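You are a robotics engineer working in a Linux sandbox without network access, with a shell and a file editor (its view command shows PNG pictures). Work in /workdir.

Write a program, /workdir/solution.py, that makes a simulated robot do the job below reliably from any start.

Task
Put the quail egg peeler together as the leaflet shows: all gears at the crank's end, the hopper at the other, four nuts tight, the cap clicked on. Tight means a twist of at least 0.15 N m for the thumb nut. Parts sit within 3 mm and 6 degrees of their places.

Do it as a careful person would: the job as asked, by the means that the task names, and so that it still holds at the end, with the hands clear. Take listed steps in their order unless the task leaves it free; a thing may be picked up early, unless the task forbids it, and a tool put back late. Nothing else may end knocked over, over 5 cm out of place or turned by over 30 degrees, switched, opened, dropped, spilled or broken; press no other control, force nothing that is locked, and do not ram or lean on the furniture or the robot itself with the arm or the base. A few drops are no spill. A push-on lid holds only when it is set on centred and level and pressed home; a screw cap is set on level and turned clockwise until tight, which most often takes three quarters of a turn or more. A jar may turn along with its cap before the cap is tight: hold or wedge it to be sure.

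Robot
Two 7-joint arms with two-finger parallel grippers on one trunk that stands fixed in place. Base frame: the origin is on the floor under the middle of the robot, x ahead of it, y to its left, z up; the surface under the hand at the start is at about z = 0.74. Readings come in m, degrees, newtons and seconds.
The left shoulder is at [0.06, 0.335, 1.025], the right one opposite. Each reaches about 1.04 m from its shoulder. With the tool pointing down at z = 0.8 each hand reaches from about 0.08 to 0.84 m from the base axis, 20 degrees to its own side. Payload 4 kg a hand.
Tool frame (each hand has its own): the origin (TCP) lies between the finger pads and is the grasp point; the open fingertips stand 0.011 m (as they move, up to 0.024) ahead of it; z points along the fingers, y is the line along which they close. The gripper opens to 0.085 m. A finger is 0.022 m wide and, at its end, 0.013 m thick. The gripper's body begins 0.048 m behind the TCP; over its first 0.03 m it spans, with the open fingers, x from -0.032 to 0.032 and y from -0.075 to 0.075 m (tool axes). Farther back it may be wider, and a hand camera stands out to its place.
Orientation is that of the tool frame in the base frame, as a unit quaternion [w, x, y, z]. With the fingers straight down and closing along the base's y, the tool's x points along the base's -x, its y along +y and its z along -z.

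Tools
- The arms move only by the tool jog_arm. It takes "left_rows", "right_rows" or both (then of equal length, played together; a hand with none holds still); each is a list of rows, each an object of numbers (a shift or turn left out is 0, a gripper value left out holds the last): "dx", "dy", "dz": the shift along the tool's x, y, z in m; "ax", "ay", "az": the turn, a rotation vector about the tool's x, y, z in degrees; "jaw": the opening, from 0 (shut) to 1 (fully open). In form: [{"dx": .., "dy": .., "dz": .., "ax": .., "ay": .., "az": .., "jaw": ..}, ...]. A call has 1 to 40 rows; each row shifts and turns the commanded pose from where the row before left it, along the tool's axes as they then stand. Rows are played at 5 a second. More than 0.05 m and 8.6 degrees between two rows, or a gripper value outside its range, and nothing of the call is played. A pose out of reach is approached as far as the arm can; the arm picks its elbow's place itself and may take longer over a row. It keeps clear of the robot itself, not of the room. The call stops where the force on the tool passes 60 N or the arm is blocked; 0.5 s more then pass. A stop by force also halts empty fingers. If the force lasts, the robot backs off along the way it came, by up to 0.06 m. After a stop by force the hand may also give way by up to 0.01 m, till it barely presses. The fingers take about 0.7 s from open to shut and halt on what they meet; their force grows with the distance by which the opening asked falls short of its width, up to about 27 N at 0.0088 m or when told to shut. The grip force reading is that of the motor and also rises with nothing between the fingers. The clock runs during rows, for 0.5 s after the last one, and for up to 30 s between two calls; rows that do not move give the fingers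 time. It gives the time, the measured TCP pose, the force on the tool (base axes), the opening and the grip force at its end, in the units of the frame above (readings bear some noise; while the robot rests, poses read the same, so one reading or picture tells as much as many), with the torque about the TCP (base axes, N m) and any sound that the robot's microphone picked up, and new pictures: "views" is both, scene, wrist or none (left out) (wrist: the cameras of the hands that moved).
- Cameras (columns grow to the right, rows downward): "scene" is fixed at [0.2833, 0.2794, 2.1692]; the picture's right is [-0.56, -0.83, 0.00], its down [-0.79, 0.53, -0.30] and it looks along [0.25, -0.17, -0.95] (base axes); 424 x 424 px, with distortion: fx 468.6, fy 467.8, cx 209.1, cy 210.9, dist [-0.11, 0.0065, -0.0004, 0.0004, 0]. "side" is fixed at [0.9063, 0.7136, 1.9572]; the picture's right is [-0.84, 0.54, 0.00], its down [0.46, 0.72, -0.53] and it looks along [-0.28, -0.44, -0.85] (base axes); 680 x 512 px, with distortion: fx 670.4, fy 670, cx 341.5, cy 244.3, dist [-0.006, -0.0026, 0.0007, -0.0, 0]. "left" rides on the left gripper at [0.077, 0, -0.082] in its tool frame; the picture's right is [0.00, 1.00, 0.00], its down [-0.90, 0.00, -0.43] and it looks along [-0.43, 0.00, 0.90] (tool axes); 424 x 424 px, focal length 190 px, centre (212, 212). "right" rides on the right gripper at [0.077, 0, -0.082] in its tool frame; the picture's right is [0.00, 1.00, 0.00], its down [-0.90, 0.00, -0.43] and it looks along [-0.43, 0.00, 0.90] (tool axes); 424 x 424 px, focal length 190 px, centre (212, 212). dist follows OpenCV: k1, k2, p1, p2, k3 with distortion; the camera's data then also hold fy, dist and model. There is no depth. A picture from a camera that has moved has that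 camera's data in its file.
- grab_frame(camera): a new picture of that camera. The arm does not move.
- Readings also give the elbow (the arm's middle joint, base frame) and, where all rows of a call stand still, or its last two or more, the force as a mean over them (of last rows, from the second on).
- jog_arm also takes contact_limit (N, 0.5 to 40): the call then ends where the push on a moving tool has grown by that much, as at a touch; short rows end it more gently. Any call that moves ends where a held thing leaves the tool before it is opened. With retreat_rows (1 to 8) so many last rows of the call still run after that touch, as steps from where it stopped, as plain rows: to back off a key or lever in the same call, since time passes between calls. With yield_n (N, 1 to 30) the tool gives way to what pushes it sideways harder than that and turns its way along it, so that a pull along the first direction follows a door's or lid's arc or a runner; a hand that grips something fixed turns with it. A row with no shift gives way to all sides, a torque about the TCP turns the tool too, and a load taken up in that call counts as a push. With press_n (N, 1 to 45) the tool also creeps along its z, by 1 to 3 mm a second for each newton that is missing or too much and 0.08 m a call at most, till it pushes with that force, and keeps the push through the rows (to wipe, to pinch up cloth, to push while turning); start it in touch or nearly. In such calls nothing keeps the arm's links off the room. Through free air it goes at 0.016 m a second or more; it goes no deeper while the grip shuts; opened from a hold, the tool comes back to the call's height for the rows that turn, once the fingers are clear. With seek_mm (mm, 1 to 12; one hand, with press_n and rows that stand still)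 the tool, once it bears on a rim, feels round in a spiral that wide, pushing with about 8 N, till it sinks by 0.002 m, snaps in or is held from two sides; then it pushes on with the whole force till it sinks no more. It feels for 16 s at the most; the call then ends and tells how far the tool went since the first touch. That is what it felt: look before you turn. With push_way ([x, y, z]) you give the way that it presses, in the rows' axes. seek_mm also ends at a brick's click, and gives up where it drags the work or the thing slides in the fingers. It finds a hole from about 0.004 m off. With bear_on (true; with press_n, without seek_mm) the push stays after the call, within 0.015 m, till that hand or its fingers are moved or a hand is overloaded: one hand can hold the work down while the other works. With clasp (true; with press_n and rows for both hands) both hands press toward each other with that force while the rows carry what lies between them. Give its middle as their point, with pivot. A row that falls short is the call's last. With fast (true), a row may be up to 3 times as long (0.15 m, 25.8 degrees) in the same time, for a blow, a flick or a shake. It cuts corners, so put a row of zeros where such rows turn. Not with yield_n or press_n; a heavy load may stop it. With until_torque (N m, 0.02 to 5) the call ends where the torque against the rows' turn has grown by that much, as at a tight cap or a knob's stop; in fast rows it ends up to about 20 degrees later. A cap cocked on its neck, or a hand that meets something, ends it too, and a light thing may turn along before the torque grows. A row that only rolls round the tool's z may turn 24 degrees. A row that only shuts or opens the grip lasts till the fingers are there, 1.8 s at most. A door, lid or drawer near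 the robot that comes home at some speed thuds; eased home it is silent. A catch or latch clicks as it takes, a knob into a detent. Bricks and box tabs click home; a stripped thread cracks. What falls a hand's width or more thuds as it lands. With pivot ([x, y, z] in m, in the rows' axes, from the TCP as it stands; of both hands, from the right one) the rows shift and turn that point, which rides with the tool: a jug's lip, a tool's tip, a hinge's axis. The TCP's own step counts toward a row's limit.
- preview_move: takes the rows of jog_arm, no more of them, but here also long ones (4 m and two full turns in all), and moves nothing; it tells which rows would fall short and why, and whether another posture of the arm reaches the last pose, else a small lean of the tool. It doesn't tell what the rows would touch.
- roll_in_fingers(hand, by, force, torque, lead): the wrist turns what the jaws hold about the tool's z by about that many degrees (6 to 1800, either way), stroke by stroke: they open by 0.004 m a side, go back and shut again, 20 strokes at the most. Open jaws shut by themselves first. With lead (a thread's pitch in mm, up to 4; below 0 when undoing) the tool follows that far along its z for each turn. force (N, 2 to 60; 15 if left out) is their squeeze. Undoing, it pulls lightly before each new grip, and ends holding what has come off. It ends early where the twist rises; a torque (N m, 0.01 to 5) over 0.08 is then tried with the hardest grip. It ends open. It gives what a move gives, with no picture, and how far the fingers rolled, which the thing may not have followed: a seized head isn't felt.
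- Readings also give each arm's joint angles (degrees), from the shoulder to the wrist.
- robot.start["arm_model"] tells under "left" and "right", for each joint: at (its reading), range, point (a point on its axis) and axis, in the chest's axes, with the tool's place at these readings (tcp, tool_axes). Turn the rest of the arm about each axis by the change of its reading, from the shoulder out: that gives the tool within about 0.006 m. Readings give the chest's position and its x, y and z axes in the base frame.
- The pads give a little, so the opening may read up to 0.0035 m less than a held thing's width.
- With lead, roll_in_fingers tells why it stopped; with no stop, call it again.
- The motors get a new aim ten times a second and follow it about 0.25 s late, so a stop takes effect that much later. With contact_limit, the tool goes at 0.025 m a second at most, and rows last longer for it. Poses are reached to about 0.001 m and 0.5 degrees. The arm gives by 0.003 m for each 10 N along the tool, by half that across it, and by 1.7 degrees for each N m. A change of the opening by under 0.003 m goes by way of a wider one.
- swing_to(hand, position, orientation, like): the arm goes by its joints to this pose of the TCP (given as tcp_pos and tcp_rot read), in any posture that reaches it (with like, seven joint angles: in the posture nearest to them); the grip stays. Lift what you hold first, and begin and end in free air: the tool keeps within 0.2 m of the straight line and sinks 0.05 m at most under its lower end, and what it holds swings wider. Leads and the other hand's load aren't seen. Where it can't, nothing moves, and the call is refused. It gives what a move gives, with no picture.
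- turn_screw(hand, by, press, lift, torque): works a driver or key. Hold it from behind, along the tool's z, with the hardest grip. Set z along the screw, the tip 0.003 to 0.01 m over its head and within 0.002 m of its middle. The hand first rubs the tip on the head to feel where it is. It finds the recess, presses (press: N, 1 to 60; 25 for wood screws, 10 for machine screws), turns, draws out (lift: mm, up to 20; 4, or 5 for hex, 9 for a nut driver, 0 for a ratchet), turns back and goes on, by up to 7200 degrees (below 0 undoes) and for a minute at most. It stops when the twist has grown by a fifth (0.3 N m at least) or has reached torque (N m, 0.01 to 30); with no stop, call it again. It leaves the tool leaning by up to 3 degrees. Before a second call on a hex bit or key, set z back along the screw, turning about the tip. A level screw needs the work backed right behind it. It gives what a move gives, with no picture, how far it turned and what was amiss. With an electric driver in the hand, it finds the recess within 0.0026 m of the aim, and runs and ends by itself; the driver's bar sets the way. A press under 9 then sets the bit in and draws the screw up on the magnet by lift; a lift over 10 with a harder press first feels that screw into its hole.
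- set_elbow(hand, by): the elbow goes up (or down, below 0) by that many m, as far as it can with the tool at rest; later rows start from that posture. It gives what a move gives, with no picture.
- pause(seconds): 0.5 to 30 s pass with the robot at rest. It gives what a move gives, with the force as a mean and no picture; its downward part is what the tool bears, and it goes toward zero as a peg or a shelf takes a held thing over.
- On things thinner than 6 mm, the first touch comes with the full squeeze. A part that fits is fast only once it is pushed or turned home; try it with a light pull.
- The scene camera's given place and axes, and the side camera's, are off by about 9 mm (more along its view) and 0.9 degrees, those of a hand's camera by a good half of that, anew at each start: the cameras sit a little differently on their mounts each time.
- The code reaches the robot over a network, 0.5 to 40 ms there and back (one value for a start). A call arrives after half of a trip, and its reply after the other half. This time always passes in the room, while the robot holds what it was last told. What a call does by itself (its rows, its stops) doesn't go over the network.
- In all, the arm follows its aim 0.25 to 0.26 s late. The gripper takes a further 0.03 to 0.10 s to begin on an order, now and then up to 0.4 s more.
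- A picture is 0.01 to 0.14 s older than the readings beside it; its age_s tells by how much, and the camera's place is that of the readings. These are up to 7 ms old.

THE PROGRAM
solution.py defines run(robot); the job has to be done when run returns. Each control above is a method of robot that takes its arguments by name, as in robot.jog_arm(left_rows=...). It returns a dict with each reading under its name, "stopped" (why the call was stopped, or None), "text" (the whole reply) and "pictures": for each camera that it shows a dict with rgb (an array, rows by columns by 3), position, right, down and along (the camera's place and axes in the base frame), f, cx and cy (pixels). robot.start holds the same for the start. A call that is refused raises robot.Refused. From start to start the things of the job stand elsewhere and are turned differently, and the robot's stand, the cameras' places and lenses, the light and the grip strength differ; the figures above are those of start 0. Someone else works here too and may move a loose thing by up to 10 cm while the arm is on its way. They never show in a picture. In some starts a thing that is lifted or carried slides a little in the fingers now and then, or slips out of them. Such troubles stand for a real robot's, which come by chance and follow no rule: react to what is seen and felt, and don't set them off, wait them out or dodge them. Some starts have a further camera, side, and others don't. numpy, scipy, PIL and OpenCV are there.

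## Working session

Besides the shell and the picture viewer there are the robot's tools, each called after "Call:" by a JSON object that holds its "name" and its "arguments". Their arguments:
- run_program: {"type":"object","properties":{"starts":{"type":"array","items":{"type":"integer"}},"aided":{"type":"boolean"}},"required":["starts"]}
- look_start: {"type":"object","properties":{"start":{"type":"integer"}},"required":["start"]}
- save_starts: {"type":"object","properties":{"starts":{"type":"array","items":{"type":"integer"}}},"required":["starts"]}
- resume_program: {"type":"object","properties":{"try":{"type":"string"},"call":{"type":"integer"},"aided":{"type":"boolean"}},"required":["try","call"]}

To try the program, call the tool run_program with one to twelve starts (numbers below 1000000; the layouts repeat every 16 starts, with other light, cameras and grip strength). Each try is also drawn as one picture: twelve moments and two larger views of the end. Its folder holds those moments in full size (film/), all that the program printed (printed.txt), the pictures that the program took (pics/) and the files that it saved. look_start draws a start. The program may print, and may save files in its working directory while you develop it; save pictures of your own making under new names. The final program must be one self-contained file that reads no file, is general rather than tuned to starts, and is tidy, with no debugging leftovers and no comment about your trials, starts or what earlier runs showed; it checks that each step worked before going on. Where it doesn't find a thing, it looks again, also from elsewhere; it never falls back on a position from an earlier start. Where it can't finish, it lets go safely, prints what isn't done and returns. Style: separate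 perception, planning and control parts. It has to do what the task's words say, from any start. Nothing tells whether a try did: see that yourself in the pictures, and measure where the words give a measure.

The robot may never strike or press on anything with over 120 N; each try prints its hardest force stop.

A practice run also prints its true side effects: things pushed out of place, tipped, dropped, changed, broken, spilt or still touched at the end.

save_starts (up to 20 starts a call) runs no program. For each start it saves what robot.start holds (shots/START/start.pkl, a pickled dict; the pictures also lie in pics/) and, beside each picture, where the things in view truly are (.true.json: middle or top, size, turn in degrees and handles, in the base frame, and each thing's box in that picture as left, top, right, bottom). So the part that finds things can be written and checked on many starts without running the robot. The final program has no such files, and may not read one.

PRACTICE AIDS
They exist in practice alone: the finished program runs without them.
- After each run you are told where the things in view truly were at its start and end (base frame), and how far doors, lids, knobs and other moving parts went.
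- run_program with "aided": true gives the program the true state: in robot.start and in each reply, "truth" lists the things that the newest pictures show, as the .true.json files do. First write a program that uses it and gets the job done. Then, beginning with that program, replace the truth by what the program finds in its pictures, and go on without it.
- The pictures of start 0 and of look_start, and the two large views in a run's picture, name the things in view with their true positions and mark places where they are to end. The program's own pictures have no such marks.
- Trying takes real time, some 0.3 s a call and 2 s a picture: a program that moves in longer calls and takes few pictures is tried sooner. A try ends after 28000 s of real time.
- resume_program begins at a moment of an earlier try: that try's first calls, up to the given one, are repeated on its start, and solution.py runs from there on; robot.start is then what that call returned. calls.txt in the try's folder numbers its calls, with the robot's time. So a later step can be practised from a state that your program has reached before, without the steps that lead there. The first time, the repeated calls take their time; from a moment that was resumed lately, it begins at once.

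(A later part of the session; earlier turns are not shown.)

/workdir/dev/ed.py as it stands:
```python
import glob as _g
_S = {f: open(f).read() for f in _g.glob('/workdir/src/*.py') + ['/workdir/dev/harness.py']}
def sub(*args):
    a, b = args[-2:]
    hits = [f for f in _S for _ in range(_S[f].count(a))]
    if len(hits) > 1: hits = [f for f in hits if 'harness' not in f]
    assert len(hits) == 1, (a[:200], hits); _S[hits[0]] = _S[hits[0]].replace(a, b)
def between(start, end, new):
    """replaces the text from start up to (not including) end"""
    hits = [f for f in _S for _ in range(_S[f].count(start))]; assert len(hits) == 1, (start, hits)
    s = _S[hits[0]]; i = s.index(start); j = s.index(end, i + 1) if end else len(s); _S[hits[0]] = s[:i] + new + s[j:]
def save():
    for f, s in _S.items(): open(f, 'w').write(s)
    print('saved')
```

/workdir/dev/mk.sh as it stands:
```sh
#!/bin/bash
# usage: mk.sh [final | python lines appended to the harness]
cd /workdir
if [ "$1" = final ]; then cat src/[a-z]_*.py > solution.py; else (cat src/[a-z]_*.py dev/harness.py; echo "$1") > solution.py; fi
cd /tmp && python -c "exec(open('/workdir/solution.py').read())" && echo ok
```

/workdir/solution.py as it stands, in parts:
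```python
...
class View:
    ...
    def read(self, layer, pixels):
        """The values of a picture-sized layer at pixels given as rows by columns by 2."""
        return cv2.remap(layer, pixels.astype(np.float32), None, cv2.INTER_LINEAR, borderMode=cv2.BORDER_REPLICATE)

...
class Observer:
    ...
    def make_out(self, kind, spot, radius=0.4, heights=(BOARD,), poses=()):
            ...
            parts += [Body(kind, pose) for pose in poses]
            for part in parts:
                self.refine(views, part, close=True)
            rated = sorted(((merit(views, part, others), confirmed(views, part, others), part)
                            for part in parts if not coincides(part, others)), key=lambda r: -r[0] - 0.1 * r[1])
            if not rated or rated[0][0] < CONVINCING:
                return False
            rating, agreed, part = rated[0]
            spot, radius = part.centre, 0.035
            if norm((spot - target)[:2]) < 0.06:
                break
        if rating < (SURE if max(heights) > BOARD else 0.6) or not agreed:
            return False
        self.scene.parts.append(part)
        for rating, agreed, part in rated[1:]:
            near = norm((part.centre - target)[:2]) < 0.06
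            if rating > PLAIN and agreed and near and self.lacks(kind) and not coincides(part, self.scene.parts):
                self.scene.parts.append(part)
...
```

Call:
{"name": "run_program", "arguments": {"starts": [1228,1229,1232,1236,1237,1238,1239,1240,1241,1242]}}

```text
start 1228: the simulator could not run this start; take another

start 1229: the program ran to its end; ended at 1356 s after 469 calls; force stops 0; side effects: none; picture: runs/031_start1229/film.png
truly, at the start (base frame, m): peeler housing middle [0.647, 0.041, 0.806], turned 10.0 degrees; shell basket middle [0.633, 0.376, 0.765], turned -90.0 degrees; bearing plate middle [0.82, -0.181, 0.781], turned -90.0 degrees; clamp bar middle [0.583, -0.243, 0.76], turned -90.0 degrees; bearing plate middle [0.82, -0.305, 0.781], turned -90.0 degrees; clamp bar middle [0.627, -0.243, 0.76], turned -90.0 degrees; rubber roller middle [0.673, -0.246, 0.766], turned -90.0 degrees; rubber roller middle [0.719, -0.246, 0.766], turned -90.0 degrees; feed worm middle [0.765, -0.246, 0.766], turned -90.0 degrees; peeler hood middle [0.775, 0.376, 0.782], turned -90.0 degrees; egg hopper middle [0.818, 0.226, 0.771], turned -173.0 degrees; crown gear middle [0.646, 0.255, 0.772], turned -11.0 degrees; crank middle [0.489, 0.377, 0.759], turned -100.0 degrees; thumb nut middle [0.584, -0.091, 0.747], turned -115.0 degrees; thumb nut middle [0.489, -0.215, 0.747], turned 171.0 degrees; thumb nut middle [0.488, -0.303, 0.747], turned 14.0 degrees
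truly, at the end (base frame, m): peeler housing middle [0.605, 0.007, 0.806], turned 10.0 degrees; shell basket middle [0.59, 0.003, 0.767], turned -170.0 degrees; bearing plate middle [0.674, 0.019, 0.783], turned -80.0 degrees; clamp bar middle [0.674, 0.019, 0.82], turned -81.0 degrees; bearing plate middle [0.506, -0.01, 0.783], turned -80.0 degrees; clamp bar middle [0.508, -0.01, 0.82], turned -80.0 degrees; rubber roller middle [0.59, 0.032, 0.798], turned 10.0 degrees; rubber roller middle [0.6, -0.022, 0.798], turned 10.0 degrees; feed worm middle [0.595, 0.005, 0.806], turned 10.0 degrees; peeler hood middle [0.59, 0.004, 0.822], turned 10.0 degrees; egg hopper middle [0.55, -0.003, 0.863], turned 166.0 degrees; crown gear middle [0.712, 0.026, 0.824], turned -129.0 degrees; crank middle [0.738, 0.03, 0.867], turned 9.0 degrees; thumb nut middle [0.662, 0.086, 0.832], turned 110.0 degrees; thumb nut middle [0.495, 0.057, 0.831], turned -163.0 degrees; thumb nut middle [0.519, -0.077, 0.831], turned -52.0 degrees
The peeler is put together.

start 1232: the program ran to its end; ended at 1280 s after 496 calls; force stops 0; side effects: none; picture: runs/031_start1232/film.png
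truly, at the start (base frame, m): peeler housing middle [0.623, 0.045, 0.806], turned -112.0 degrees; shell basket middle [0.583, 0.376, 0.765], turned -90.0 degrees; bearing plate middle [0.778, -0.189, 0.781], turned -89.0 degrees; clamp bar middle [0.542, -0.256, 0.76], turned -89.0 degrees; bearing plate middle [0.781, -0.313, 0.781], turned -89.0 degrees; clamp bar middle [0.586, -0.255, 0.76], turned -89.0 degrees; rubber roller middle [0.632, -0.257, 0.766], turned -89.0 degrees; rubber roller middle [0.678, -0.256, 0.766], turned -89.0 degrees; feed worm middle [0.724, -0.255, 0.766], turned -89.0 degrees; peeler hood middle [0.725, 0.376, 0.782], turned -90.0 degrees; egg hopper middle [0.74, 0.245, 0.771], turned -90.0 degrees; crown gear middle [0.64, 0.245, 0.772], turned -90.0 degrees; crank middle [0.462, 0.405, 0.767], turned -45.0 degrees; thumb nut middle [0.454, -0.09, 0.747], turned 12.0 degrees; thumb nut middle [0.474, -0.246, 0.755], turned -160.0 degrees; thumb nut middle [0.495, -0.287, 0.755], turned -89.0 degrees
truly, at the end (base frame, m): peeler housing middle [0.558, 0.014, 0.806], turned -112.0 degrees; shell basket middle [0.564, 0.028, 0.767], turned -113.0 degrees; bearing plate middle [0.531, -0.051, 0.783], turned -22.0 degrees; clamp bar middle [0.531, -0.051, 0.82], turned -23.0 degrees; bearing plate middle [0.597, 0.107, 0.783], turned -22.0 degrees; clamp bar middle [0.596, 0.107, 0.82], turned -23.0 degrees; rubber roller middle [0.537, 0.035, 0.798], turned -113.0 degrees; rubber roller middle [0.587, 0.012, 0.798], turned -113.0 degrees; feed worm middle [0.562, 0.023, 0.806], turned -113.0 degrees; peeler hood middle [0.563, 0.027, 0.822], turned -112.0 degrees; egg hopper middle [0.577, 0.064, 0.863], turned -113.0 degrees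; crown gear middle [0.516, -0.087, 0.824], turned -118.0 degrees; crank middle [0.506, -0.11, 0.867], turned -113.0 degrees; thumb nut middle [0.659, 0.081, 0.831], turned 32.0 degrees; thumb nut middle [0.468, -0.025, 0.831], turned 144.0 degrees; thumb nut middle [0.533, 0.133, 0.831], turned -126.0 degrees
While fitting the worm: the worm does not sit in its place.
While fitting the nut: the nut is not where it was.
The peeler is put together.

start 1236: the program ran to its end; ended at 1614 s after 494 calls; force stops 0; side effects: none; picture: runs/031_start1236/film.png
truly, at the start (base frame, m): peeler housing middle [0.68, 0.041, 0.806], turned -76.0 degrees; shell basket middle [0.598, 0.378, 0.765], turned -92.0 degrees; bearing plate middle [0.77, -0.181, 0.781], turned -90.0 degrees; clamp bar middle [0.533, -0.243, 0.76], turned -90.0 degrees; bearing plate middle [0.77, -0.305, 0.781], turned -90.0 degrees; clamp bar middle [0.577, -0.243, 0.76], turned -90.0 degrees; rubber roller middle [0.623, -0.246, 0.766], turned -90.0 degrees; rubber roller middle [0.669, -0.246, 0.766], turned -90.0 degrees; feed worm middle [0.715, -0.246, 0.766], turned -90.0 degrees; peeler hood middle [0.74, 0.374, 0.782], turned -92.0 degrees; egg hopper middle [0.751, 0.243, 0.771], turned -92.0 degrees; crown gear middle [0.651, 0.246, 0.772], turned -92.0 degrees; crank middle [0.487, 0.34, 0.767], turned -64.0 degrees; thumb nut middle [0.455, -0.049, 0.747], turned -19.0 degrees; thumb nut middle [0.462, -0.207, 0.755], turned -33.0 degrees; thumb nut middle [0.444, -0.291, 0.747], turned -55.0 degrees
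truly, at the end (base frame, m): peeler housing middle [0.589, 0.023, 0.806], turned -77.0 degrees; shell basket middle [0.586, 0.038, 0.767], turned -77.0 degrees; bearing plate middle [0.605, -0.045, 0.783], turned 13.0 degrees; clamp bar middle [0.567, 0.121, 0.82], turned 13.0 degrees; bearing plate middle [0.567, 0.121, 0.783], turned 13.0 degrees; clamp bar middle [0.604, -0.045, 0.82], turned -168.0 degrees; rubber roller middle [0.613, 0.04, 0.798], turned -77.0 degrees; rubber roller middle [0.56, 0.028, 0.798], turned -77.0 degrees; feed worm middle [0.587, 0.034, 0.806], turned -77.0 degrees; peeler hood middle [0.586, 0.038, 0.822], turned -77.0 degrees; egg hopper middle [0.577, 0.076, 0.863], turned -108.0 degrees; crown gear middle [0.613, -0.083, 0.824], turned -110.0 degrees; crank middle [0.618, -0.107, 0.867], turned -77.0 degrees; thumb nut middle [0.633, 0.136, 0.831], turned 1.0 degrees; thumb nut middle [0.5, 0.106, 0.831], turned -79.0 degrees; thumb nut middle [0.671, -0.03, 0.832], turned 152.0 degrees
While fitting the worm: the worm has left the fingers.
While tightening a nut: the nut does not come tight.
The peeler is put together.

start 1237: the program ran to its end; ended at 1315 s after 481 calls; force stops 0; side effects: none; picture: runs/031_start1237/film.png
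truly, at the start (base frame, m): peeler housing middle [0.661, 0.099, 0.806], turned -81.0 degrees; shell basket middle [0.572, 0.429, 0.765], turned -91.0 degrees; bearing plate middle [0.768, -0.151, 0.781], turned -91.0 degrees; clamp bar middle [0.529, -0.207, 0.76], turned -91.0 degrees; bearing plate middle [0.765, -0.275, 0.781], turned -91.0 degrees; clamp bar middle [0.573, -0.208, 0.76], turned -91.0 degrees; rubber roller middle [0.619, -0.212, 0.766], turned -91.0 degrees; rubber roller middle [0.665, -0.213, 0.766], turned -91.0 degrees; feed worm middle [0.711, -0.214, 0.766], turned -91.0 degrees; peeler hood middle [0.714, 0.426, 0.782], turned -91.0 degrees; egg hopper middle [0.727, 0.295, 0.771], turned -91.0 degrees; crown gear middle [0.642, 0.287, 0.772], turned -11.0 degrees; crank middle [0.473, 0.395, 0.767], turned 34.0 degrees; thumb nut middle [0.469, 0.041, 0.747], turned -113.0 degrees; thumb nut middle [0.481, -0.152, 0.755], turned 168.0 degrees; thumb nut middle [0.487, -0.195, 0.755], turned -145.0 degrees
truly, at the end (base frame, m): peeler housing middle [0.56, 0.06, 0.806], turned -80.0 degrees; shell basket middle [0.559, 0.076, 0.767], turned -80.0 degrees; bearing plate middle [0.543, 0.158, 0.783], turned -170.0 degrees; clamp bar middle [0.544, 0.158, 0.82], turned -170.0 degrees; bearing plate middle [0.573, -0.009, 0.783], turned -170.0 degrees; clamp bar middle [0.573, -0.009, 0.82], turned -170.0 degrees; rubber roller middle [0.532, 0.067, 0.798], turned -80.0 degrees; rubber roller middle [0.585, 0.076, 0.798], turned -80.0 degrees; feed worm middle [0.559, 0.07, 0.806], turned -80.0 degrees; peeler hood middle [0.558, 0.074, 0.822], turned -80.0 degrees; egg hopper middle [0.55, 0.115, 0.863], turned -111.0 degrees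; crown gear middle [0.58, -0.048, 0.824], turned -46.0 degrees; crank middle [0.584, -0.072, 0.867], turned -79.0 degrees; thumb nut middle [0.61, 0.17, 0.831], turned -86.0 degrees; thumb nut middle [0.476, 0.146, 0.831], turned 112.0 degrees; thumb nut middle [0.64, 0.003, 0.832], turned 99.0 degrees
While fitting the roller: the roller has left the fingers.
While fitting the roller: the roller has left the fingers.
The peeler is put together.

start 1238: the program ran to its end; ended at 1385 s after 502 calls; force stops 0; side effects: none; picture: runs/031_start1238/film.png
truly, at the start (base frame, m): peeler housing middle [0.529, 0.163, 0.806], turned 180.0 degrees; shell basket middle [0.519, 0.456, 0.765], turned -89.0 degrees; bearing plate middle [0.726, -0.077, 0.781], turned -91.0 degrees; clamp bar middle [0.489, -0.136, 0.76], turned -91.0 degrees; bearing plate middle [0.725, -0.201, 0.781], turned -91.0 degrees; clamp bar middle [0.533, -0.137, 0.76], turned -91.0 degrees; rubber roller middle [0.578, -0.14, 0.766], turned -91.0 degrees; rubber roller middle [0.624, -0.141, 0.766], turned -91.0 degrees; feed worm middle [0.67, -0.141, 0.766], turned -91.0 degrees; peeler hood middle [0.661, 0.46, 0.782], turned -89.0 degrees; egg hopper middle [0.675, 0.309, 0.771], turned -18.0 degrees; crown gear middle [0.559, 0.32, 0.772], turned 108.0 degrees; crank middle [0.421, 0.44, 0.767], turned 38.0 degrees; thumb nut middle [0.41, -0.042, 0.751], turned -158.0 degrees; thumb nut middle [0.421, -0.089, 0.755], turned -101.0 degrees; thumb nut middle [0.44, -0.166, 0.755], turned -91.0 degrees
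truly, at the end (base frame, m): peeler housing middle [0.489, 0.099, 0.806], turned 179.0 degrees; shell basket middle [0.504, 0.098, 0.767], turned -1.0 degrees; bearing plate middle [0.589, 0.097, 0.783], turned -91.0 degrees; clamp bar middle [0.59, 0.097, 0.82], turned -91.0 degrees; bearing plate middle [0.42, 0.1, 0.783], turned -91.0 degrees; clamp bar middle [0.419, 0.1, 0.82], turned -91.0 degrees; rubber roller middle [0.5, 0.125, 0.798], turned 179.0 degrees; rubber roller middle [0.499, 0.071, 0.798], turned 179.0 degrees; feed worm middle [0.5, 0.099, 0.806], turned 179.0 degrees; peeler hood middle [0.504, 0.098, 0.822], turned 179.0 degrees; egg hopper middle [0.544, 0.098, 0.863], turned -35.0 degrees; crown gear middle [0.38, 0.1, 0.824], turned 80.0 degrees; crank middle [0.355, 0.101, 0.867], turned 179.0 degrees; thumb nut middle [0.591, 0.165, 0.831], turned 22.0 degrees; thumb nut middle [0.588, 0.029, 0.831], turned -105.0 degrees; thumb nut middle [0.418, 0.032, 0.832], turned 161.0 degrees
The peeler is put together.

start 1239: the program ran to its end; ended at 1330 s after 491 calls; force stops 0; side effects: none; picture: runs/031_start1239/film.png
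truly, at the start (base frame, m): peeler housing middle [0.679, -0.06, 0.806], turned -83.0 degrees; shell basket middle [0.571, 0.264, 0.765], turned -89.0 degrees; bearing plate middle [0.77, -0.281, 0.781], turned -90.0 degrees; clamp bar middle [0.533, -0.343, 0.76], turned -90.0 degrees; bearing plate middle [0.77, -0.405, 0.781], turned -90.0 degrees; clamp bar middle [0.577, -0.343, 0.76], turned -90.0 degrees; rubber roller middle [0.623, -0.346, 0.766], turned -90.0 degrees; rubber roller middle [0.669, -0.346, 0.766], turned -90.0 degrees; feed worm middle [0.715, -0.346, 0.766], turned -90.0 degrees; peeler hood middle [0.713, 0.266, 0.782], turned -89.0 degrees; egg hopper middle [0.73, 0.136, 0.771], turned -89.0 degrees; crown gear middle [0.596, 0.135, 0.772], turned -168.0 degrees; crank middle [0.48, 0.24, 0.767], turned 65.0 degrees; thumb nut middle [0.549, -0.208, 0.749], turned 109.0 degrees; thumb nut middle [0.437, -0.236, 0.747], turned 89.0 degrees; thumb nut middle [0.435, -0.362, 0.747], turned 43.0 degrees
truly, at the end (base frame, m): peeler housing middle [0.626, -0.067, 0.806], turned -82.0 degrees; shell basket middle [0.624, -0.051, 0.767], turned -82.0 degrees; bearing plate middle [0.613, 0.032, 0.783], turned 8.0 degrees; clamp bar middle [0.613, 0.033, 0.82], turned 8.0 degrees; bearing plate middle [0.636, -0.136, 0.783], turned -172.0 degrees; clamp bar middle [0.636, -0.136, 0.82], turned 7.0 degrees; rubber roller middle [0.598, -0.06, 0.798], turned -82.0 degrees; rubber roller middle [0.652, -0.053, 0.798], turned -82.0 degrees; feed worm middle [0.625, -0.057, 0.806], turned -82.0 degrees; peeler hood middle [0.624, -0.051, 0.822], turned -82.0 degrees; egg hopper middle [0.619, -0.012, 0.863], turned -97.0 degrees; crown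 gear middle [0.641, -0.175, 0.824], turned 167.0 degrees; crank middle [0.643, -0.2, 0.867], turned -84.0 degrees; thumb nut middle [0.68, 0.042, 0.831], turned 89.0 degrees; thumb nut middle [0.545, 0.023, 0.831], turned 52.0 degrees; thumb nut middle [0.568, -0.145, 0.831], turned -19.0 degrees
The peeler is put together.

start 1240: the program ran to its end; ended at 1284 s after 495 calls; force stops 0; side effects: none; picture: runs/031_start1240/film.png
truly, at the start (base frame, m): peeler housing middle [0.614, 0.141, 0.806], turned 148.0 degrees; shell basket middle [0.552, 0.496, 0.765], turned -127.0 degrees; bearing plate middle [0.77, -0.081, 0.781], turned -90.0 degrees; clamp bar middle [0.533, -0.143, 0.76], turned -90.0 degrees; bearing plate middle [0.77, -0.205, 0.781], turned -90.0 degrees; clamp bar middle [0.577, -0.143, 0.76], turned -90.0 degrees; rubber roller middle [0.623, -0.146, 0.766], turned -90.0 degrees; rubber roller middle [0.669, -0.146, 0.766], turned -90.0 degrees; feed worm middle [0.715, -0.146, 0.766], turned -90.0 degrees; peeler hood middle [0.725, 0.476, 0.782], turned -90.0 degrees; egg hopper middle [0.74, 0.345, 0.771], turned -90.0 degrees; crown gear middle [0.604, 0.329, 0.772], turned 126.0 degrees; crank middle [0.44, 0.417, 0.759], turned -87.0 degrees; thumb nut middle [0.434, -0.009, 0.747], turned -155.0 degrees; thumb nut middle [0.485, -0.113, 0.755], turned -90.0 degrees; thumb nut middle [0.435, -0.19, 0.747], turned 14.0 degrees
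truly, at the end (base frame, m): peeler housing middle [0.541, 0.126, 0.806], turned 148.0 degrees; shell basket middle [0.554, 0.118, 0.767], turned 148.0 degrees; bearing plate middle [0.481, 0.164, 0.783], turned -122.0 degrees; clamp bar middle [0.481, 0.163, 0.82], turned 58.0 degrees; bearing plate middle [0.626, 0.074, 0.783], turned -122.0 degrees; clamp bar middle [0.626, 0.073, 0.82], turned -122.0 degrees; rubber roller middle [0.564, 0.145, 0.798], turned 148.0 degrees; rubber roller middle [0.535, 0.098, 0.798], turned 148.0 degrees; feed worm middle [0.55, 0.122, 0.806], turned 148.0 degrees; peeler hood middle [0.553, 0.118, 0.822], turned 148.0 degrees; egg hopper middle [0.588, 0.097, 0.863], turned -121.0 degrees; crown gear middle [0.448, 0.184, 0.824], turned 112.0 degrees; crank middle [0.427, 0.198, 0.867], turned 147.0 degrees; thumb nut middle [0.59, 0.016, 0.831], turned -127.0 degrees; thumb nut middle [0.662, 0.132, 0.831], turned -113.0 degrees; thumb nut middle [0.517, 0.221, 0.831], turned -18.0 degrees
While fitting the nut: the fingers did not close on the nut as planned.
While fitting the nut: the nut has left the fingers.
The peeler is put together.

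start 1241: the program ran to its end; ended at 3513 s after 780 calls; force stops 0; side effects: none; picture: runs/031_start1241/film.png
truly, at the start (base frame, m): peeler housing middle [0.51, 0.009, 0.806], turned -172.0 degrees; shell basket middle [0.545, 0.384, 0.765], turned -94.0 degrees; bearing plate middle [0.72, -0.181, 0.781], turned -90.0 degrees; clamp bar middle [0.483, -0.243, 0.76], turned -90.0 degrees; bearing plate middle [0.72, -0.305, 0.781], turned -90.0 degrees; clamp bar middle [0.527, -0.243, 0.76], turned -90.0 degrees; rubber roller middle [0.573, -0.246, 0.766], turned -90.0 degrees; rubber roller middle [0.619, -0.246, 0.766], turned -90.0 degrees; feed worm middle [0.665, -0.246, 0.766], turned -90.0 degrees; peeler hood middle [0.687, 0.375, 0.782], turned -94.0 degrees; egg hopper middle [0.693, 0.243, 0.771], turned -94.0 degrees; crown gear middle [0.606, 0.258, 0.772], turned 145.0 degrees; crank middle [0.438, 0.369, 0.767], turned -76.0 degrees; thumb nut middle [0.466, -0.132, 0.755], turned -132.0 degrees; thumb nut middle [0.399, -0.205, 0.748], turned -156.0 degrees; thumb nut middle [0.422, -0.312, 0.755], turned -5.0 degrees
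truly, at the end (base frame, m): peeler housing middle [0.509, 0.009, 0.806], turned -173.0 degrees; shell basket middle [0.525, 0.011, 0.767], turned -173.0 degrees; bearing plate middle [0.439, 0.001, 0.783], turned -83.0 degrees; clamp bar middle [0.607, 0.022, 0.82], turned -83.0 degrees; bearing plate middle [0.608, 0.021, 0.783], turned -83.0 degrees; clamp bar middle [0.439, 0.0, 0.82], turned -83.0 degrees; rubber roller middle [0.523, -0.017, 0.798], turned -173.0 degrees; rubber roller middle [0.516, 0.037, 0.798], turned -173.0 degrees; feed worm middle [0.519, 0.01, 0.806], turned -173.0 degrees; peeler hood middle [0.524, 0.011, 0.822], turned -173.0 degrees; egg hopper middle [0.563, 0.016, 0.863], turned -117.0 degrees; crown gear middle [0.4, -0.004, 0.824], turned 103.0 degrees; crank middle [0.375, -0.007, 0.866], turned -174.0 degrees; thumb nut middle [0.431, 0.068, 0.831], turned -153.0 degrees; thumb nut middle [0.599, 0.089, 0.831], turned 16.0 degrees; thumb nut middle [0.616, -0.046, 0.831], turned 47.0 degrees
While fitting the nut: the fingers did not close on the nut as planned.
While fitting the hood: no hood is seen.
While fitting the hood: no hood is seen.
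While fitting the hood: no hood is seen.
While fitting the hood: no hood is seen.
While fitting the hood: no hood is seen.
The peeler is put together.

start 1242: the program ran to its end; ended at 1432 s after 514 calls; force stops 0; side effects: none; picture: runs/031_start1242/film.png
truly, at the start (base frame, m): peeler housing middle [0.453, 0.038, 0.806], turned -98.0 degrees; shell basket middle [0.483, 0.376, 0.765], turned -90.0 degrees; bearing plate middle [0.67, -0.181, 0.781], turned -90.0 degrees; clamp bar middle [0.433, -0.243, 0.76], turned -90.0 degrees; bearing plate middle [0.67, -0.305, 0.781], turned -90.0 degrees; clamp bar middle [0.477, -0.243, 0.76], turned -90.0 degrees; rubber roller middle [0.523, -0.246, 0.766], turned -90.0 degrees; rubber roller middle [0.569, -0.246, 0.766], turned -90.0 degrees; feed worm middle [0.615, -0.246, 0.766], turned -90.0 degrees; peeler hood middle [0.625, 0.376, 0.782], turned -90.0 degrees; egg hopper middle [0.64, 0.245, 0.771], turned -90.0 degrees; crown gear middle [0.504, 0.243, 0.772], turned -107.0 degrees; crank middle [0.387, 0.378, 0.767], turned -90.0 degrees; thumb nut middle [0.351, -0.141, 0.75], turned 149.0 degrees; thumb nut middle [0.35, -0.211, 0.749], turned 121.0 degrees; thumb nut middle [0.353, -0.266, 0.751], turned 29.0 degrees
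truly, at the end (base frame, m): peeler housing middle [0.451, 0.036, 0.806], turned -98.0 degrees; shell basket middle [0.455, 0.053, 0.767], turned -98.0 degrees; bearing plate middle [0.465, 0.136, 0.783], turned -8.0 degrees; clamp bar middle [0.442, -0.033, 0.82], turned -8.0 degrees; bearing plate middle [0.441, -0.033, 0.783], turned -8.0 degrees; clamp bar middle [0.464, 0.135, 0.82], turned -8.0 degrees; rubber roller middle [0.425, 0.051, 0.798], turned -98.0 degrees; rubber roller middle [0.479, 0.041, 0.798], turned -98.0 degrees; feed worm middle [0.453, 0.047, 0.806], turned -98.0 degrees; peeler hood middle [0.453, 0.051, 0.822], turned -98.0 degrees; egg hopper middle [0.458, 0.091, 0.863], turned -112.0 degrees; crown gear middle [0.437, -0.072, 0.824], turned -146.0 degrees; crank middle [0.433, -0.097, 0.867], turned -98.0 degrees; thumb nut middle [0.532, 0.127, 0.831], turned 77.0 degrees; thumb nut middle [0.509, -0.042, 0.832], turned 4.0 degrees; thumb nut middle [0.397, 0.145, 0.831], turned -141.0 degrees
The peeler is put together.
```

```bash
cd /workdir; for d in runs/031_start*; do echo "$(basename $d) $(grep -m1 '^TASK' $d/log.txt 2>/dev/null | sed 's/.*wall//') $(tail -1 $d/log.txt 2>/dev/null | cut -c1-100)"; done; nproc; free -m | head -2; diff -r src dev/src_031 && echo same
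```

```text
031_start1228  06:21:02 PRINT While fitting the cap: there is no way to take the cap to its place.
031_start1229  06:21:18 END t=1356 wall 06:55:40
031_start1232  06:20:11 END t=1280 wall 06:52:11
031_start1236  06:20:57 END t=1614 wall 07:04:48
031_start1237  06:20:13 END t=1315 wall 06:55:58
031_start1238  06:20:59 END t=1384 wall 07:02:17
031_start1239  06:20:12 END t=1330 wall 06:56:05
031_start1240  06:20:54 END t=1284 wall 06:52:06
031_start1241  06:20:11 END t=3513 wall 08:25:19
031_start1242  06:21:17 END t=1432 wall 06:59:36
2
               total        used        free      shared  buff/cache   available
Mem:            3987         289        3772          13          97        3697
same
```

```bash
cd /workdir; grep -n -E '^TASK (0|1|2[2-3]) |PRINT|make_out|hood' runs/031_start1241/log.txt | grep -v -E 'search' | sed -E 's/, /,/g' | cut -c1-170 | head -90
```

```text
2:TASK 0 finding the parts () after call 0 t=0 wall 06:20:11
153:  make_out hood near [387.0,-20.0] NONE 142s
193:  make_out nut near [399.0,-204.0] [401.6,-205.4,742.4] yaw 127.1 tilt [-7.7,-16.5]  33s
229:  make_out cap near [596.0,162.0] [595.3,161.2,740.0] yaw 2.3 tilt [0.0,0.0]  43s
250:TASK 1 bringing the housing within reach () after call 55 t=226 wall 06:38:27
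565:PRINT While fitting the nut: the fingers did not close on the nut as planned.
618:  make_out nut near [466.0,-131.0] [445.3,-226.1,748.0] yaw 179.7 tilt [0.0,0.0]  45s
836:TASK 22 fitting the hood (12,) after call 378 t=1264 wall 06:58:09
861:  refit hood 0.45 n=255 [484.4,65.8,799.0] yaw -174.9 tilt [87.3,8.0] moved [-0.5,-0.7,-0.8] [-0.8,0.7,0.5]  1.0s
862:  refine hood 0.42 [485.1,66.0,796.0] yaw -174.3 tilt [89.5,9.0]  1s
863:  make_out hood near [404.0,12.0] NONE 54s
888:  make_out hood near [455.0,-241.0] NONE 96s
914:  make_out hood near [463.0,339.0] NONE 87s
939:  refit hood 0.43 n=300 [519.3,69.5,802.9] yaw 8.7 tilt [86.5,12.8] moved [0.3,0.2,-0.0] [0.4,-0.9,-0.3]  1.3s
940:  refine hood 0.39 [519.5,69.9,802.1] yaw 8.7 tilt [86.5,12.8]  2s
941:  make_out hood near [564.0,12.0] NONE 86s
967:  make_out hood near [615.0,-241.0] NONE 87s
993:  refit hood 0.87 n=542 [685.7,375.0,748.2] yaw -93.9 tilt [0.1,-0.1] moved [0.0,-0.0,0.0] [-0.0,-0.0,-0.0]  0.2s
994:  refine hood 0.87 [685.7,375.0,748.0] yaw -93.9 tilt [0.0,-0.0]  0s
1019:  make_out hood near [623.0,339.0] NONE 155s
1116:  refit hood 0.49 n=376 [521.4,4.2,833.9] yaw 8.2 tilt [-56.3,164.6] moved [0.0,-0.1,-0.2] [0.1,-1.2,0.2]  2.8s
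1117:  refit hood 0.49 n=374 [521.3,4.1,833.9] yaw 8.2 tilt [-54.4,165.0] moved [0.0,-0.1,-0.0] [-0.0,-0.2,0.0]  1.6s
1118:  refine hood 0.49 [521.3,4.1,833.9] yaw 8.2 tilt [-54.4,165.0]  4s
1119:  refit hood 0.44 n=465 [524.2,69.9,845.9] yaw 124.6 tilt [88.8,9.3] moved [0.5,-0.3,-0.7] [0.1,-0.2,1.1]  2.9s
1120:  refit hood 0.44 n=467 [523.6,69.7,846.6] yaw 119.3 tilt [88.9,10.6] moved [-0.2,-0.2,0.6] [0.2,0.2,0.8]  1.6s
1121:  refine hood 0.44 [523.6,69.1,846.0] yaw 120.9 tilt [89.2,11.7]  5s
1122:  refit hood 0.45 n=320 [516.5,68.5,829.9] yaw -172.8 tilt [88.6,11.2] moved [-0.0,-0.1,-0.1] [-0.1,0.0,-0.1]  2.6s
1123:  refit hood 0.51 n=337 [521.5,69.7,821.9] yaw -173.6 tilt [91.1,10.1] moved [4.6,1.1,-9.4] [2.1,3.1,-0.8]  1.5s
1124:  refine hood 0.51 [521.5,69.7,821.9] yaw -173.6 tilt [91.1,10.1]  4s
1125:  refit hood 0.43 n=315 [499.7,19.8,827.9] yaw 174.5 tilt [19.5,164.5] moved [0.4,0.0,-0.2] [-0.2,0.7,0.0]  1.2s
1126:  refine hood 0.41 [500.1,19.5,828.9] yaw 174.3 tilt [16.9,169.2]  1s
1127:  refit hood 0.36 n=436 [523.1,12.4,778.0] yaw -172.6 tilt [-1.5,-4.0] moved [-2.9,1.0,-10.1] [-1.6,-4.0,0.3]  3.0s
1128:  refit hood 0.36 n=436 [522.9,12.3,777.9] yaw -172.7 tilt [-1.5,-4.0] moved [-0.1,-0.1,-0.1] [0.0,-0.0,-0.1]  1.7s
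1129:  refine hood 0.36 [522.9,12.3,777.9] yaw -172.7 tilt [-1.5,-4.0]  5s
1130:  make_out hood near [524.0,12.0] NONE 269s
1156:  make_out hood near [575.0,-241.0] NONE 55s
1157:PRINT While fitting the hood: no hood is seen.
1182:  make_out hood near [404.0,12.0] NONE 85s
1207:  make_out hood near [455.0,-241.0] NONE 88s
1233:  make_out hood near [463.0,339.0] NONE 85s
1258:  refit hood 0.47 n=327 [533.9,71.2,809.4] yaw 7.8 tilt [88.5,12.1] moved [0.3,0.2,0.4] [-0.0,-0.4,0.2]  1.3s
1259:  refine hood 0.46 [533.9,71.0,809.1] yaw 7.8 tilt [88.5,12.1]  2s
1260:  make_out hood near [564.0,12.0] NONE 78s
1286:  make_out hood near [615.0,-241.0] NONE 80s
1312:  refit hood 0.53 n=511 [691.5,454.5,748.5] yaw 84.9 tilt [-0.0,0.2] moved [-1.5,0.1,-0.0] [0.0,-0.0,2.1]  1.1s
1313:  refine hood 0.52 [691.3,454.7,748.0] yaw 85.7 tilt [-0.0,0.0]  1s
1314:  make_out hood near [623.0,339.0] NONE 93s
1411:  refit hood 0.42 n=462 [503.6,68.5,850.3] yaw 10.8 tilt [89.8,3.5] moved [0.0,-0.0,-0.1] [0.2,0.0,-0.1]  2.0s
1412:  refit hood 0.43 n=462 [503.6,68.5,850.2] yaw 11.5 tilt [89.8,3.4] moved [-0.0,-0.0,-0.0] [-0.0,-0.0,-0.1]  1.2s
1413:  refine hood 0.42 [504.5,68.9,850.4] yaw -101.8 tilt [89.9,3.5]  3s
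1414:  refit hood 0.44 n=321 [516.4,68.7,830.4] yaw -173.3 tilt [88.8,10.5] moved [-0.0,-0.0,-0.0] [-0.1,0.0,-0.1]  1.9s
1415:  refit hood 0.44 n=321 [516.4,68.7,830.4] yaw -173.4 tilt [88.8,10.4] moved [-0.0,0.0,-0.0] [0.0,0.0,-0.1]  1.7s
1416:  refine hood 0.43 [516.5,69.2,830.7] yaw -173.4 tilt [89.4,10.3]  4s
1417:  refit hood 0.42 n=345 [531.6,71.2,838.4] yaw 6.8 tilt [87.1,10.5] moved [0.4,0.5,1.1] [0.1,0.2,-0.4]  2.8s
1418:  refit hood 0.42 n=347 [531.7,71.2,838.6] yaw 6.8 tilt [86.9,10.5] moved [0.1,0.0,0.4] [-0.2,0.0,-0.0]  1.6s
1419:  refine hood 0.40 [531.9,73.3,839.7] yaw 7.2 tilt [89.3,11.2]  5s
1420:  refit hood 0.30 n=499 [523.8,11.7,787.9] yaw -173.0 tilt [0.0,0.0] moved [0.2,-0.5,-0.1] [0.0,0.0,-0.0]  2.3s
1421:  refit hood 0.35 n=468 [524.8,5.2,779.2] yaw -173.3 tilt [1.4,-4.7] moved [-1.8,-7.4,-8.9] [1.4,-4.7,-0.3]  2.0s
1422:  refine hood 0.36 [523.1,4.6,778.6] yaw -173.6 tilt [0.0,0.0]  5s
1423:  make_out hood near [524.0,12.0] NONE 291s
1449:  make_out hood near [575.0,-241.0] NONE 89s
1450:PRINT While fitting the hood: no hood is seen.
1475:  make_out hood near [404.0,12.0] NONE 97s
1500:  make_out hood near [455.0,-241.0] NONE 92s
1526:  make_out hood near [463.0,339.0] NONE 104s
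1551:  make_out hood near [564.0,12.0] NONE 91s
1577:  make_out hood near [615.0,-241.0] NONE 88s
1604:  refit hood 0.45 n=531 [724.9,429.5,748.4] yaw 20.5 tilt [0.7,0.7] moved [0.0,-0.0,0.0] [-0.0,-0.0,-0.0]  1.0s
1605:  refine hood 0.44 [726.2,428.5,748.0] yaw 19.8 tilt [0.0,0.0]  1s
1606:  make_out hood near [623.0,339.0] NONE 108s
1703:  refit hood 0.48 n=329 [485.5,66.2,835.1] yaw -174.6 tilt [88.9,8.5] moved [0.2,-0.1,0.7] [-0.3,-0.0,0.2]  1.9s
1704:  refit hood 0.47 n=344 [485.5,65.9,835.2] yaw -174.4 tilt [88.6,8.8] moved [0.2,-0.3,0.3] [-0.3,-0.1,0.2]  1.1s
1705:  refine hood 0.47 [485.5,65.9,835.2] yaw -174.4 tilt [88.6,8.8]  3s
1706:  refit hood 0.49 n=393 [525.6,66.1,842.6] yaw -139.7 tilt [94.3,14.5] moved [3.0,-3.4,-5.9] [7.1,-8.2,-0.1]  1.9s
1707:  refit hood 0.51 n=392 [525.7,66.2,841.1] yaw -138.1 tilt [94.3,14.9] moved [0.3,0.1,-1.6] [0.1,0.3,0.3]  1.0s
1708:  refine hood 0.51 [525.7,66.2,841.1] yaw -138.1 tilt [94.3,14.9]  3s
1709:  refit hood 0.44 n=306 [506.6,67.9,831.5] yaw 6.9 tilt [88.6,10.7] moved [0.1,0.0,-0.2] [0.1,-0.0,-0.1]  1.7s
1710:  refit hood 0.44 n=303 [506.6,67.9,831.4] yaw 6.9 tilt [88.7,10.7] moved [0.0,0.0,-0.1] [0.1,0.0,-0.0]  1.0s
1711:  refine hood 0.43 [506.6,68.6,832.0] yaw 7.1 tilt [89.3,11.1]  3s
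1712:  refit hood 0.48 n=317 [530.1,7.5,816.9] yaw 8.6 tilt [-148.9,-79.4] moved [2.9,5.3,-7.1] [6.4,-0.7,-1.3]  0.9s
1713:  refine hood 0.48 [530.1,7.4,816.5] yaw 8.6 tilt [-148.9,-79.4]  1s
1714:  refit hood 0.35 n=430 [528.9,12.3,788.2] yaw -171.5 tilt [-3.4,-12.8] moved [-2.2,2.0,-0.7] [-3.5,-12.8,0.9]  2.2s
1715:  refit hood 0.35 n=427 [528.7,12.4,788.2] yaw -171.3 tilt [-3.3,-12.8] moved [-0.2,0.1,-0.1] [-0.0,-0.0,0.2]  1.1s
1716:  refine hood 0.35 [528.7,12.4,788.2] yaw -171.3 tilt [-3.3,-12.8]  3s
1717:  make_out hood near [524.0,12.0] NONE 230s
1743:  make_out hood near [575.0,-241.0] NONE 69s
1744:PRINT While fitting the hood: no hood is seen.
1769:  refit hood 0.47 n=286 [490.9,-50.9,802.7] yaw -172.1 tilt [-88.4,-12.4] moved [0.0,-0.2,0.1] [0.2,-0.0,-0.5]  0.7s
1770:  refine hood 0.47 [490.9,-50.9,802.7] yaw -172.1 tilt [-88.4,-12.4]  1s
1771:  refit hood 0.50 n=261 [552.0,-43.3,786.4] yaw 7.1 tilt [-85.8,-10.7] moved [4.0,1.7,-9.0] [-0.3,1.8,0.1]  0.7s
```

```bash
cd /workdir; cat > /tmp/e4.py <<'E'
exec(open('/workdir/dev/ed.py').read())
sub("            spot, radius = part.centre, 0.035\n", "            spot, radius, poses = part.centre, 0.035, [part.pose]\n")
save()
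E
python /tmp/e4.py; dev/mk.sh final; awk 'length>120' solution.py; grep -n -E 'pickle|open\(|harness|truth' solution.py; sed -n 993,1019p runs/031_start1241/log.txt | grep -v '^   \[.*t=' | cut -c1-90 | head -20; echo; grep -E '^TASK 2[5-7]|PRINT|cap' runs/031_start1228/log.txt | grep -v search | cut -c1-130 | tail -14; echo; for d in runs/031_start12{29,32,36,37,38,39,40,41,42}; do echo "$(basename $d) tight $(grep -c 'torque asked' $d/log.txt) snap $(grep -c -E 'heard:.*(snap|click)' $d/log.txt) thud $(grep -c thud $d/log.txt)"; done
```

```text
saved
ok
  refit hood 0.87 n=542 [685.7, 375.0, 748.2] yaw -93.9 tilt [0.1, -0.1] moved [0.0, -0.0,
  refine hood 0.87 [685.7, 375.0, 748.0] yaw -93.9 tilt [0.0, -0.0]  0s
   [419] picture v119 lag 1.1
   [421] picture v120 lag 1.2
   [423] picture v121 lag 0.9
  search hood 9s
     0.20 [752.3, 413.1, 749.3] yaw 179.9 tilt [-4.2, -0.6] 
     0.20 [733.0, 385.5, 742.8] yaw 162.9 tilt [0.0, 4.7] 
  search hood 9s
     0.29 [790.2, 362.3, 800.6] yaw -32.6 tilt [-76.9, 49.0] 
     0.28 [769.7, 358.9, 804.4] yaw -43.1 tilt [-67.6, 63.3] 
  search hood 8s
     0.27 [771.9, 234.6, 806.0] yaw -151.6 tilt [-81.5, -44.4] 
     0.23 [758.8, 367.5, 806.7] yaw 66.6 tilt [35.5, 82.1] 
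  search hood 12s
     0.27 [756.8, 323.5, 815.8] yaw 81.5 tilt [-52.8, 72.0] 
     0.24 [712.1, 334.5, 819.5] yaw -82.1 tilt [52.3, 71.1] 
  search hood 7s
     0.25 [797.9, 253.0, 823.1] yaw -174.1 tilt [-89.3, -11.2] 
     0.25 [738.0, 374.5, 824.3] yaw -43.9 tilt [-24.6, 87.4] 

  refit cap 0.70 n=11 [590.9, 104.7, 794.5] yaw 179.9 tilt [-145.0, 75.0] moved [0.8, -0.7, -0.1] [13.8, -8.6, 0.8]  1.7s
  refit cap 0.69 n=12 [591.0, 104.4, 794.7] yaw 180.0 tilt [-146.4, 71.8] moved [0.1, -0.3, 0.2] [0.3, 0.2, 0.1]  1.4s
  refine cap 0.69 [591.0, 104.4, 794.7] yaw 180.0 tilt [-146.4, 71.8]  3s
  refit cap 0.65 n=38 [591.2, 161.5, 810.5] yaw -162.1 tilt [-3.5, 163.0] moved [-6.0, 1.9, 0.3] [-4.1, 26.1, -0.3]  2.1s
  refit cap 0.61 n=40 [591.2, 160.9, 810.5] yaw -162.1 tilt [-10.9, 163.2] moved [-0.0, -0.5, -0.0] [0.7, 0.5, 0.2]  0.8s
  refine cap 0.61 [591.2, 160.9, 810.5] yaw -162.1 tilt [-10.9, 163.2]  3s
  refit cap 0.75 n=58 [597.3, 156.8, 823.3] yaw -18.6 tilt [-27.5, -90.6] moved [-14.9, 1.1, -2.2] [0.7, 1.4, 0.1]  2.0s
  refit cap 0.77 n=57 [597.2, 156.8, 823.1] yaw -18.1 tilt [-27.6, -90.4] moved [-0.1, -0.0, -0.3] [0.1, 0.1, -0.1]  0.8s
  refine cap 0.77 [597.2, 156.8, 823.1] yaw -18.1 tilt [-27.6, -90.4]  3s
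  refit cap 0.37 n=89 [617.2, 93.4, 854.9] yaw -7.8 tilt [-0.3, 12.2] moved [1.0, -2.4, -7.0] [-0.4, 12.2, -0.8]  1.5s
  refit cap 0.38 n=87 [617.2, 93.4, 854.8] yaw -7.8 tilt [-0.3, 12.2] moved [0.0, 0.0, -0.0] [0.0, 0.0, -0.0]  0.8s
  refine cap 0.38 [617.2, 93.4, 854.8] yaw -7.8 tilt [-0.3, 12.2]  2s
  make_out cap near [495.0, 111.0] [591.1, 158.9, 809.7] yaw 179.5 tilt [174.4, 10.7]  184s
PRINT While fitting the cap: there is no way to take the cap to its place.

031_start1229 tight 6 snap 1 thud 0
031_start1232 tight 6 snap 1 thud 0
031_start1236 tight 6 snap 1 thud 0
031_start1237 tight 6 snap 1 thud 1
031_start1238 tight 6 snap 1 thud 0
031_start1239 tight 6 snap 1 thud 0
031_start1240 tight 6 snap 1 thud 0
031_start1241 tight 6 snap 1 thud 0
031_start1242 tight 6 snap 1 thud 0
```

Call:
{"name": "run_program", "arguments": {"starts": [1239]}}

```text
start 1239: the program ran to its end; ended at 1459 s after 504 calls; force stops 0; side effects: none; picture: runs/032_start1239/film.png
truly, at the start (base frame, m): peeler housing middle [0.679, -0.06, 0.806], turned -83.0 degrees; shell basket middle [0.571, 0.264, 0.765], turned -89.0 degrees; bearing plate middle [0.77, -0.281, 0.781], turned -90.0 degrees; clamp bar middle [0.533, -0.343, 0.76], turned -90.0 degrees; bearing plate middle [0.77, -0.405, 0.781], turned -90.0 degrees; clamp bar middle [0.577, -0.343, 0.76], turned -90.0 degrees; rubber roller middle [0.623, -0.346, 0.766], turned -90.0 degrees; rubber roller middle [0.669, -0.346, 0.766], turned -90.0 degrees; feed worm middle [0.715, -0.346, 0.766], turned -90.0 degrees; peeler hood middle [0.713, 0.266, 0.782], turned -89.0 degrees; egg hopper middle [0.73, 0.136, 0.771], turned -89.0 degrees; crown gear middle [0.596, 0.135, 0.772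], turned -168.0 degrees; crank middle [0.48, 0.24, 0.767], turned 65.0 degrees; thumb nut middle [0.549, -0.208, 0.749], turned 109.0 degrees; thumb nut middle [0.437, -0.236, 0.747], turned 89.0 degrees; thumb nut middle [0.435, -0.362, 0.747], turned 43.0 degrees
truly, at the end (base frame, m): peeler housing middle [0.619, -0.042, 0.806], turned -82.0 degrees; shell basket middle [0.618, -0.027, 0.767], turned -82.0 degrees; bearing plate middle [0.629, -0.112, 0.783], turned 8.0 degrees; clamp bar middle [0.605, 0.057, 0.82], turned 8.0 degrees; bearing plate middle [0.606, 0.057, 0.783], turned 8.0 degrees; clamp bar middle [0.629, -0.111, 0.82], turned 7.0 degrees; rubber roller middle [0.591, -0.035, 0.798], turned -82.0 degrees; rubber roller middle [0.646, -0.029, 0.798], turned -82.0 degrees; feed worm middle [0.619, -0.032, 0.806], turned -82.0 degrees; peeler hood middle [0.617, -0.027, 0.822], turned -82.0 degrees; egg hopper middle [0.611, 0.013, 0.863], turned -96.0 degrees; crown gear middle [0.634, -0.15, 0.824], turned 167.0 degrees; crank middle [0.637, -0.175, 0.867], turned -83.0 degrees; thumb nut middle [0.696, -0.102, 0.832], turned -57.0 degrees; thumb nut middle [0.561, -0.121, 0.831], turned 9.0 degrees; thumb nut middle [0.538, 0.048, 0.831], turned 0.0 degrees
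The peeler is put together.
```

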